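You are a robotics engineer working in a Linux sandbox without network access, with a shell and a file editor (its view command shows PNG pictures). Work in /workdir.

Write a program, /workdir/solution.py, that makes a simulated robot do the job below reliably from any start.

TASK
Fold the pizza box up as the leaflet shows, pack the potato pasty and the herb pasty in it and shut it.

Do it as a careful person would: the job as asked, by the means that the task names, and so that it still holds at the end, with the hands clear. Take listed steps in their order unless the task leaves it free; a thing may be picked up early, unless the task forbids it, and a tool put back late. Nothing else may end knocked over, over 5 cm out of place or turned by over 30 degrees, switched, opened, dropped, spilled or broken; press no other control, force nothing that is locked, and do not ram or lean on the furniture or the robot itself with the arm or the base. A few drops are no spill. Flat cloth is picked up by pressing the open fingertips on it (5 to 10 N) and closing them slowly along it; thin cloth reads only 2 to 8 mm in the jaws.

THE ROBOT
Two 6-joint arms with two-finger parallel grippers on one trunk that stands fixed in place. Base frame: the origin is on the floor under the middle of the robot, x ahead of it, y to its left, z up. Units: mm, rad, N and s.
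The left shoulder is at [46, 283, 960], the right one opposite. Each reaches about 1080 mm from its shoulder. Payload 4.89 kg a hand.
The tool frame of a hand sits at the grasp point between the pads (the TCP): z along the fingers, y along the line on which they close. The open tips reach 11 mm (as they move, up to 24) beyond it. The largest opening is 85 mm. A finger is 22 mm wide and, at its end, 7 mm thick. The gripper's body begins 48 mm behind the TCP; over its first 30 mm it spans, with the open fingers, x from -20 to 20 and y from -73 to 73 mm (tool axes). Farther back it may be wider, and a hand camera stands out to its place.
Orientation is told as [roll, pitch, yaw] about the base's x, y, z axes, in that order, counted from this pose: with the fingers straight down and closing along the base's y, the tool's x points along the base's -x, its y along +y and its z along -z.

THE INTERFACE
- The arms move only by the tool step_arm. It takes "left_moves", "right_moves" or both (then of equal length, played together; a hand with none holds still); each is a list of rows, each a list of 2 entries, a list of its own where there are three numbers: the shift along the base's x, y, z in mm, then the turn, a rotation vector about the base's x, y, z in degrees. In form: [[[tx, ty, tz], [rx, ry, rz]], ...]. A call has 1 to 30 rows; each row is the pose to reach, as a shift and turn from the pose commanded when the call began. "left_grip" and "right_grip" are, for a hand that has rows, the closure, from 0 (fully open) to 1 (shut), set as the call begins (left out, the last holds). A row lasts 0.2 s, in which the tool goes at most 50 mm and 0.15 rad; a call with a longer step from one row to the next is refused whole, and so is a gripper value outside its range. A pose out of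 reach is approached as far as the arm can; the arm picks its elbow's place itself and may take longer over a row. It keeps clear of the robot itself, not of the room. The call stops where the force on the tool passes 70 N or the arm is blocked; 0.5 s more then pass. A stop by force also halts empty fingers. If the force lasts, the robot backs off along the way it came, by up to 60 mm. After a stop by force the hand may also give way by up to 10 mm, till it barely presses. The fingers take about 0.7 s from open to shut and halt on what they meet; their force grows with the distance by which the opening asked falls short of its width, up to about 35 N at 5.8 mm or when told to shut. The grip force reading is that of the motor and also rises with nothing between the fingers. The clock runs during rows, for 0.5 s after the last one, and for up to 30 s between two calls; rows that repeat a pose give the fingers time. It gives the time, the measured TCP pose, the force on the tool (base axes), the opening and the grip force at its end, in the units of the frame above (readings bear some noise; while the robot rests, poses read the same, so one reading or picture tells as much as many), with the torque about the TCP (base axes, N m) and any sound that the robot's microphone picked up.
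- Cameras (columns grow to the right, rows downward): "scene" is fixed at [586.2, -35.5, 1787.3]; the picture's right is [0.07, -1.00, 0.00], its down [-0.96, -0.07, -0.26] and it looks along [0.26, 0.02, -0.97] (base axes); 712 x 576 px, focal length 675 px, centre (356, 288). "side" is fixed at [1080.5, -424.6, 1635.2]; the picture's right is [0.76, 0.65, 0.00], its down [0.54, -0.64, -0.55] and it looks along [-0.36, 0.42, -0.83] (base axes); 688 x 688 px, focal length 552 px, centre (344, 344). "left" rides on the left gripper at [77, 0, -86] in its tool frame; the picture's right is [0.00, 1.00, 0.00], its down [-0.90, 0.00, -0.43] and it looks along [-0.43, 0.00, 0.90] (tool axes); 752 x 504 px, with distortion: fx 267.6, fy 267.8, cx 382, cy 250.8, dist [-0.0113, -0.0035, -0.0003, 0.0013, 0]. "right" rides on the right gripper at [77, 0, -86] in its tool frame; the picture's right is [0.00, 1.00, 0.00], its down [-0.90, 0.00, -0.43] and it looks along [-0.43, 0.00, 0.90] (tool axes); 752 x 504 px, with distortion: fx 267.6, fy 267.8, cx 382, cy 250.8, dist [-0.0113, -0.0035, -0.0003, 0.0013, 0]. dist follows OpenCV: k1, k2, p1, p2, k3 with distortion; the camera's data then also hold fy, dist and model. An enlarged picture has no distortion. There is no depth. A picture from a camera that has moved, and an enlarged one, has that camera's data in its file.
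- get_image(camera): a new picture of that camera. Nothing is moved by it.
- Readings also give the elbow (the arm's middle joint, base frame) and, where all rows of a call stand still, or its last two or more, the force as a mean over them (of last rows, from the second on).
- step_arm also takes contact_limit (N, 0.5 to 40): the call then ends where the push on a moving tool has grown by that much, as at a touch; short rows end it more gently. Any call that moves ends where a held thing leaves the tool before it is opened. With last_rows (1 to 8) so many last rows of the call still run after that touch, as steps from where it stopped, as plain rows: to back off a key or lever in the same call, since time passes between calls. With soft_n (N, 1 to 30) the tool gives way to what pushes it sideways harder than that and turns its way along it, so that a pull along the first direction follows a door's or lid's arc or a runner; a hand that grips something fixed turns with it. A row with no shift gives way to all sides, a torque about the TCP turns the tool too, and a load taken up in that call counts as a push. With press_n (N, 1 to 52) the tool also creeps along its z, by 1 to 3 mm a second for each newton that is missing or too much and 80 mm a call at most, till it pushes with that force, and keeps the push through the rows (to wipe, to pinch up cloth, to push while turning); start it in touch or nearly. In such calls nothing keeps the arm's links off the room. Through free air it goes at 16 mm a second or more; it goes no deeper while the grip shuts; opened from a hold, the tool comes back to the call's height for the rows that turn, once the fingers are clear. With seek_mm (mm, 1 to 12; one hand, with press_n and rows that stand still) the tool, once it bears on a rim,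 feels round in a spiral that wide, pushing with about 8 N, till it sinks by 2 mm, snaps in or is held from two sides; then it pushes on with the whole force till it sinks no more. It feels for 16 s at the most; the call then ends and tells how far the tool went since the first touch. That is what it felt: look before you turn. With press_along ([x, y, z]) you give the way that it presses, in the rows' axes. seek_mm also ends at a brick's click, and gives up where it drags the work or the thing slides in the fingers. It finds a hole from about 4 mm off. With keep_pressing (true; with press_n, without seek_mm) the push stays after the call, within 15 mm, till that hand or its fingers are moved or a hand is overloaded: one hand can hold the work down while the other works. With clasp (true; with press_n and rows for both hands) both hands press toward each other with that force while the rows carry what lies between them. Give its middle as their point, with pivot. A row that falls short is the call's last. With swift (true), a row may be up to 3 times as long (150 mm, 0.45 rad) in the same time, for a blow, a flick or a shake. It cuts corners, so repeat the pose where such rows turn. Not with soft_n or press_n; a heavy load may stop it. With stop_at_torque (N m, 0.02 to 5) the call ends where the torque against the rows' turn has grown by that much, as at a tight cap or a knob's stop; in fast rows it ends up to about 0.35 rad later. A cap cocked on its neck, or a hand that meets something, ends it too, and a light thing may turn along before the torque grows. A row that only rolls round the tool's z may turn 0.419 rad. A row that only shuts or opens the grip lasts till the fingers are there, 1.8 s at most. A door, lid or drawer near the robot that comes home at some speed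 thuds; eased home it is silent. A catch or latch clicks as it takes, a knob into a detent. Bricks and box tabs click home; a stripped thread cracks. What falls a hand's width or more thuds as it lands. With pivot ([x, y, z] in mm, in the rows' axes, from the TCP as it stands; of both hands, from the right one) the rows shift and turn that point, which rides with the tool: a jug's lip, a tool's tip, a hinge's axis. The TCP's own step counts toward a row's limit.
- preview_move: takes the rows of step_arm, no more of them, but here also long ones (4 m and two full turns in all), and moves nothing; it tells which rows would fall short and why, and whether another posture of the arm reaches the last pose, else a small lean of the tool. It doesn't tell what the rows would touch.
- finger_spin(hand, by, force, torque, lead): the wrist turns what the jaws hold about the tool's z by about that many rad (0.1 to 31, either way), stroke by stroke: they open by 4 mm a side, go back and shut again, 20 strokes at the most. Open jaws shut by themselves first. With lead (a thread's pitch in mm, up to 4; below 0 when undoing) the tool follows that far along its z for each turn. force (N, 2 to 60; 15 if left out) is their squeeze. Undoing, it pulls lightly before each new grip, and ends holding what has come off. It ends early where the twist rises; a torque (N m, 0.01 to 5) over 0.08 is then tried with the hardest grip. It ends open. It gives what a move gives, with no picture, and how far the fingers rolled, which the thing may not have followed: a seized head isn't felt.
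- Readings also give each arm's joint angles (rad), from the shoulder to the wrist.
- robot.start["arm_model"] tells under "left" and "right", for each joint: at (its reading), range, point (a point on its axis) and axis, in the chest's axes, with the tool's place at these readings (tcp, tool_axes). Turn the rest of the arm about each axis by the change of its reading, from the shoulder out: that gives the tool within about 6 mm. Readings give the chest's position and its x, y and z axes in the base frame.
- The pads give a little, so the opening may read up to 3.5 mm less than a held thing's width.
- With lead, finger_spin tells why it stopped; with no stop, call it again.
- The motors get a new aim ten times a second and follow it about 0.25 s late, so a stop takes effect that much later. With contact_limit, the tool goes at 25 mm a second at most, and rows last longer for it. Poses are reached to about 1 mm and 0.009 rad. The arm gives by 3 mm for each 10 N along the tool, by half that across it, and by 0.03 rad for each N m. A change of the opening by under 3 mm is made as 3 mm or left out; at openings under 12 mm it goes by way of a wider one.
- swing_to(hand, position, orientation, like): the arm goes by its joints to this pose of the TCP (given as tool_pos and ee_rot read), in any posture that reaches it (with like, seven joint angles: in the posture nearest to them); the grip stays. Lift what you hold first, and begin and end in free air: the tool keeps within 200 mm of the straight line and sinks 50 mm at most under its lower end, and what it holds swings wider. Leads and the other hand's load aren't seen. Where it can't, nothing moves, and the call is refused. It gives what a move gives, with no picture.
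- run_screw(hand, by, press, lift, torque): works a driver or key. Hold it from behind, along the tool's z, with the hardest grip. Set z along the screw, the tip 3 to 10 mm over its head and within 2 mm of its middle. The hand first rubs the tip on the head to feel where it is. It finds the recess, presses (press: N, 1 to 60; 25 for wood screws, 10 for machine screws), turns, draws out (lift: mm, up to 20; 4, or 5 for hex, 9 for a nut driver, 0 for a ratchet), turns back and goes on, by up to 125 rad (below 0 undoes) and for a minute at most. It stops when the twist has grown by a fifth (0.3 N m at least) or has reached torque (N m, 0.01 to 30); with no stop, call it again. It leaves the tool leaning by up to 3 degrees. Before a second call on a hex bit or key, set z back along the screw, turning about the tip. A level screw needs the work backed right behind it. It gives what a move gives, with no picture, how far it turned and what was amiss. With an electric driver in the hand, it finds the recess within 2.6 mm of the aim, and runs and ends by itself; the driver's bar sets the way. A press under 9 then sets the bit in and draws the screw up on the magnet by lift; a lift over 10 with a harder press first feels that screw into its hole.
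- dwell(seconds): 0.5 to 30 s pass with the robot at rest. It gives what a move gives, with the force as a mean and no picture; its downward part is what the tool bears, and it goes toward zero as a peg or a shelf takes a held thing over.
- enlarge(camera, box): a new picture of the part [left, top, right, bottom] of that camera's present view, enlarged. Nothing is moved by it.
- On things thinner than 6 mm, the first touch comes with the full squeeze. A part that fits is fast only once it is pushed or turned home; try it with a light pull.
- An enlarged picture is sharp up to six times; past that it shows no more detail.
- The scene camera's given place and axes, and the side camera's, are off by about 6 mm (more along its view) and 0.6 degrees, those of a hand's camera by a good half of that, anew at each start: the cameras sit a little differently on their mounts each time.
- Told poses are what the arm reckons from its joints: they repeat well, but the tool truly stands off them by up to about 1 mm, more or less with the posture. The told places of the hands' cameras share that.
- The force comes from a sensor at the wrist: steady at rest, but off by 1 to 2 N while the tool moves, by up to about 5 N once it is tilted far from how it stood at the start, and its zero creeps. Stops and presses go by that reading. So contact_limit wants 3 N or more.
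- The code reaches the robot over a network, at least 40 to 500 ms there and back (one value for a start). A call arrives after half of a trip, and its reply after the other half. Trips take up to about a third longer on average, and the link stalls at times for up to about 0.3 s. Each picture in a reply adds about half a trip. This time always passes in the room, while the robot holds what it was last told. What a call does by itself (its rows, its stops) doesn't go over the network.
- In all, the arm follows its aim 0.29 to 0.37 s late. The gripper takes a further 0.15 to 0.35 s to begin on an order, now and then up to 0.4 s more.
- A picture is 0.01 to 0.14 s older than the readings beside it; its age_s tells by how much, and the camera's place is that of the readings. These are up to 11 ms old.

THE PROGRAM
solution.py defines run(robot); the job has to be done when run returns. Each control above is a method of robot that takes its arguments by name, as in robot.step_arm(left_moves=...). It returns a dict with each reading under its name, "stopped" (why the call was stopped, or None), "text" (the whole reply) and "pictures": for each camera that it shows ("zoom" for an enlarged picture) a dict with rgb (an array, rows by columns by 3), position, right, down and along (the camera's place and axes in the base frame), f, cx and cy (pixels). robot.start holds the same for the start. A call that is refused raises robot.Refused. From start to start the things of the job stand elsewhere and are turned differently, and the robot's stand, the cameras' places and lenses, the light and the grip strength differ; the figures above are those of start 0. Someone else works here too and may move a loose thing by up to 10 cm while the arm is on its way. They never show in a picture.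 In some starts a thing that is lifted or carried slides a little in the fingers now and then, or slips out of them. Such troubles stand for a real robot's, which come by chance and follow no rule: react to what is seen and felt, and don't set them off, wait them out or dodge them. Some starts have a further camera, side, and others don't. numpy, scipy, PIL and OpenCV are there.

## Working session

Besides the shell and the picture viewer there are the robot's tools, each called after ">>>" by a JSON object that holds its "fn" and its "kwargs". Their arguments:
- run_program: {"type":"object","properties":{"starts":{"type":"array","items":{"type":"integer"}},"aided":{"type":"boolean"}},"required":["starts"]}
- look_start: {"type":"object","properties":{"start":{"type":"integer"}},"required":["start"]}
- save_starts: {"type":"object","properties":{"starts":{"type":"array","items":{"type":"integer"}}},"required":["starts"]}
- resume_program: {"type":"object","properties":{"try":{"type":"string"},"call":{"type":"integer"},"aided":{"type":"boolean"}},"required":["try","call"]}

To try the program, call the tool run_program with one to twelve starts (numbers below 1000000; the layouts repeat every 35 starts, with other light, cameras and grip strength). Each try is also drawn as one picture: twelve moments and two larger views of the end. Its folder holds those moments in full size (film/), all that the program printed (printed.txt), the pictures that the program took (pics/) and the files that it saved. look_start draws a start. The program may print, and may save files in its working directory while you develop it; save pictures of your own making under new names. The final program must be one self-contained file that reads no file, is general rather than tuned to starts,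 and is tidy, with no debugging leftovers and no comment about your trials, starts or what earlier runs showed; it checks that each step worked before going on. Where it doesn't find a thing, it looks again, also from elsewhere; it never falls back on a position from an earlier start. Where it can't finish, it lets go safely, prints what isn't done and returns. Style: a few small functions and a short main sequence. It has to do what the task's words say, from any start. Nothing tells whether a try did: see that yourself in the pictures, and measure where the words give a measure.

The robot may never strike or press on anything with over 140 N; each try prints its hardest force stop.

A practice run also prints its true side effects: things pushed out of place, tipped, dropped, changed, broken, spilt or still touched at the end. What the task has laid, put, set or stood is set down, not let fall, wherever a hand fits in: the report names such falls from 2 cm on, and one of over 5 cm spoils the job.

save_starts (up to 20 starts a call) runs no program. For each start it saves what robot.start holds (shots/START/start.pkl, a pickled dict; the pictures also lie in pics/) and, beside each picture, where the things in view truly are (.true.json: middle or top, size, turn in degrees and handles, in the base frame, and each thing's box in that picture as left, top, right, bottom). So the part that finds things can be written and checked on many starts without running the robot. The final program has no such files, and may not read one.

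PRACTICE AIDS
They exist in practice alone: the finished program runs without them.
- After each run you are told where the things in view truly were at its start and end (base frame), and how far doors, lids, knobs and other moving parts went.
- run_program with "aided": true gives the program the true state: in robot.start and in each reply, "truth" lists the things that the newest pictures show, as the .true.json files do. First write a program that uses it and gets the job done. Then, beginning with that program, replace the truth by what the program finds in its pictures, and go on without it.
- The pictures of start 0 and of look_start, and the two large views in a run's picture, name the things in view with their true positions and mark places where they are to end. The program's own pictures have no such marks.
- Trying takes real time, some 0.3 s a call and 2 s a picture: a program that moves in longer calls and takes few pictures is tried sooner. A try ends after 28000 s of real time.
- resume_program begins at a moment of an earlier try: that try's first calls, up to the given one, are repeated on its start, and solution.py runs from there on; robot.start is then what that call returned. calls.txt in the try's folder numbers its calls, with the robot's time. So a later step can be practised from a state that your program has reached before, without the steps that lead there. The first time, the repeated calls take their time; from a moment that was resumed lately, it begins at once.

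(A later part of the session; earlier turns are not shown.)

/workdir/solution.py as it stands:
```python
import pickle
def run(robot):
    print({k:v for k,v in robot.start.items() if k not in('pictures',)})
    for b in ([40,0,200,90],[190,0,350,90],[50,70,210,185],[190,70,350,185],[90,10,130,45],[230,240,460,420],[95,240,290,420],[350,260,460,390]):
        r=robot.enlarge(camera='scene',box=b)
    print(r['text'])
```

View /workdir/runs/002_start0/pics/006_zoom.png

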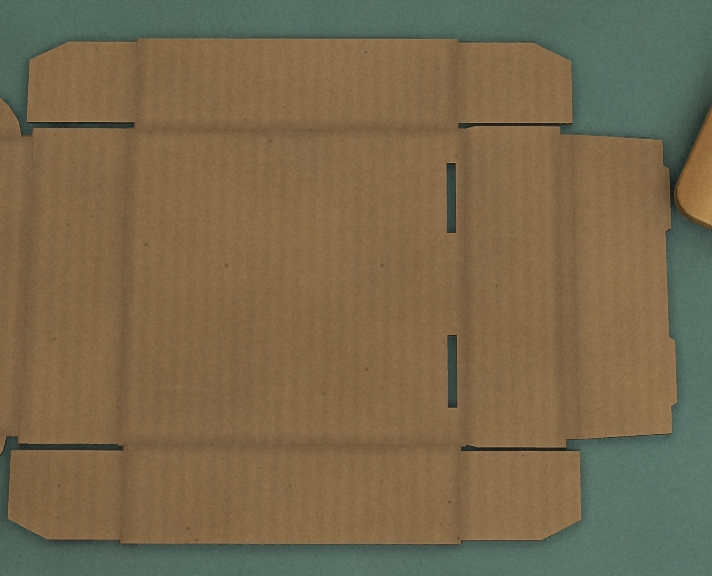

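View /workdir/runs/002_start0/pics/007_zoom.png

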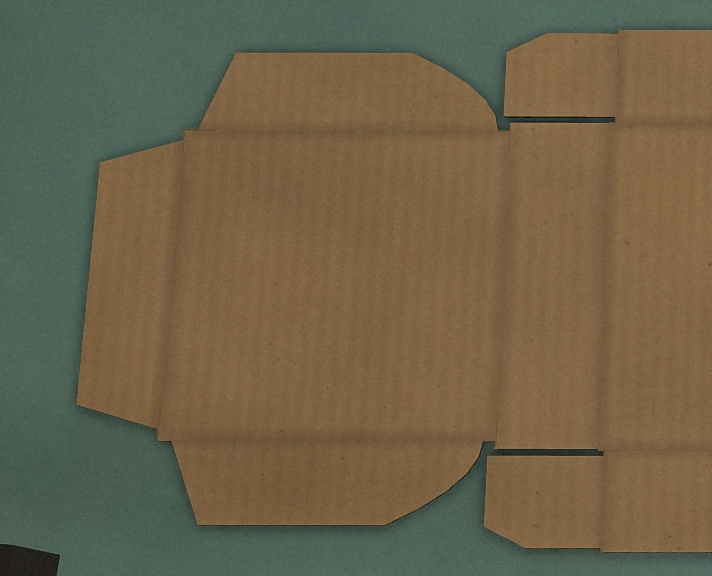

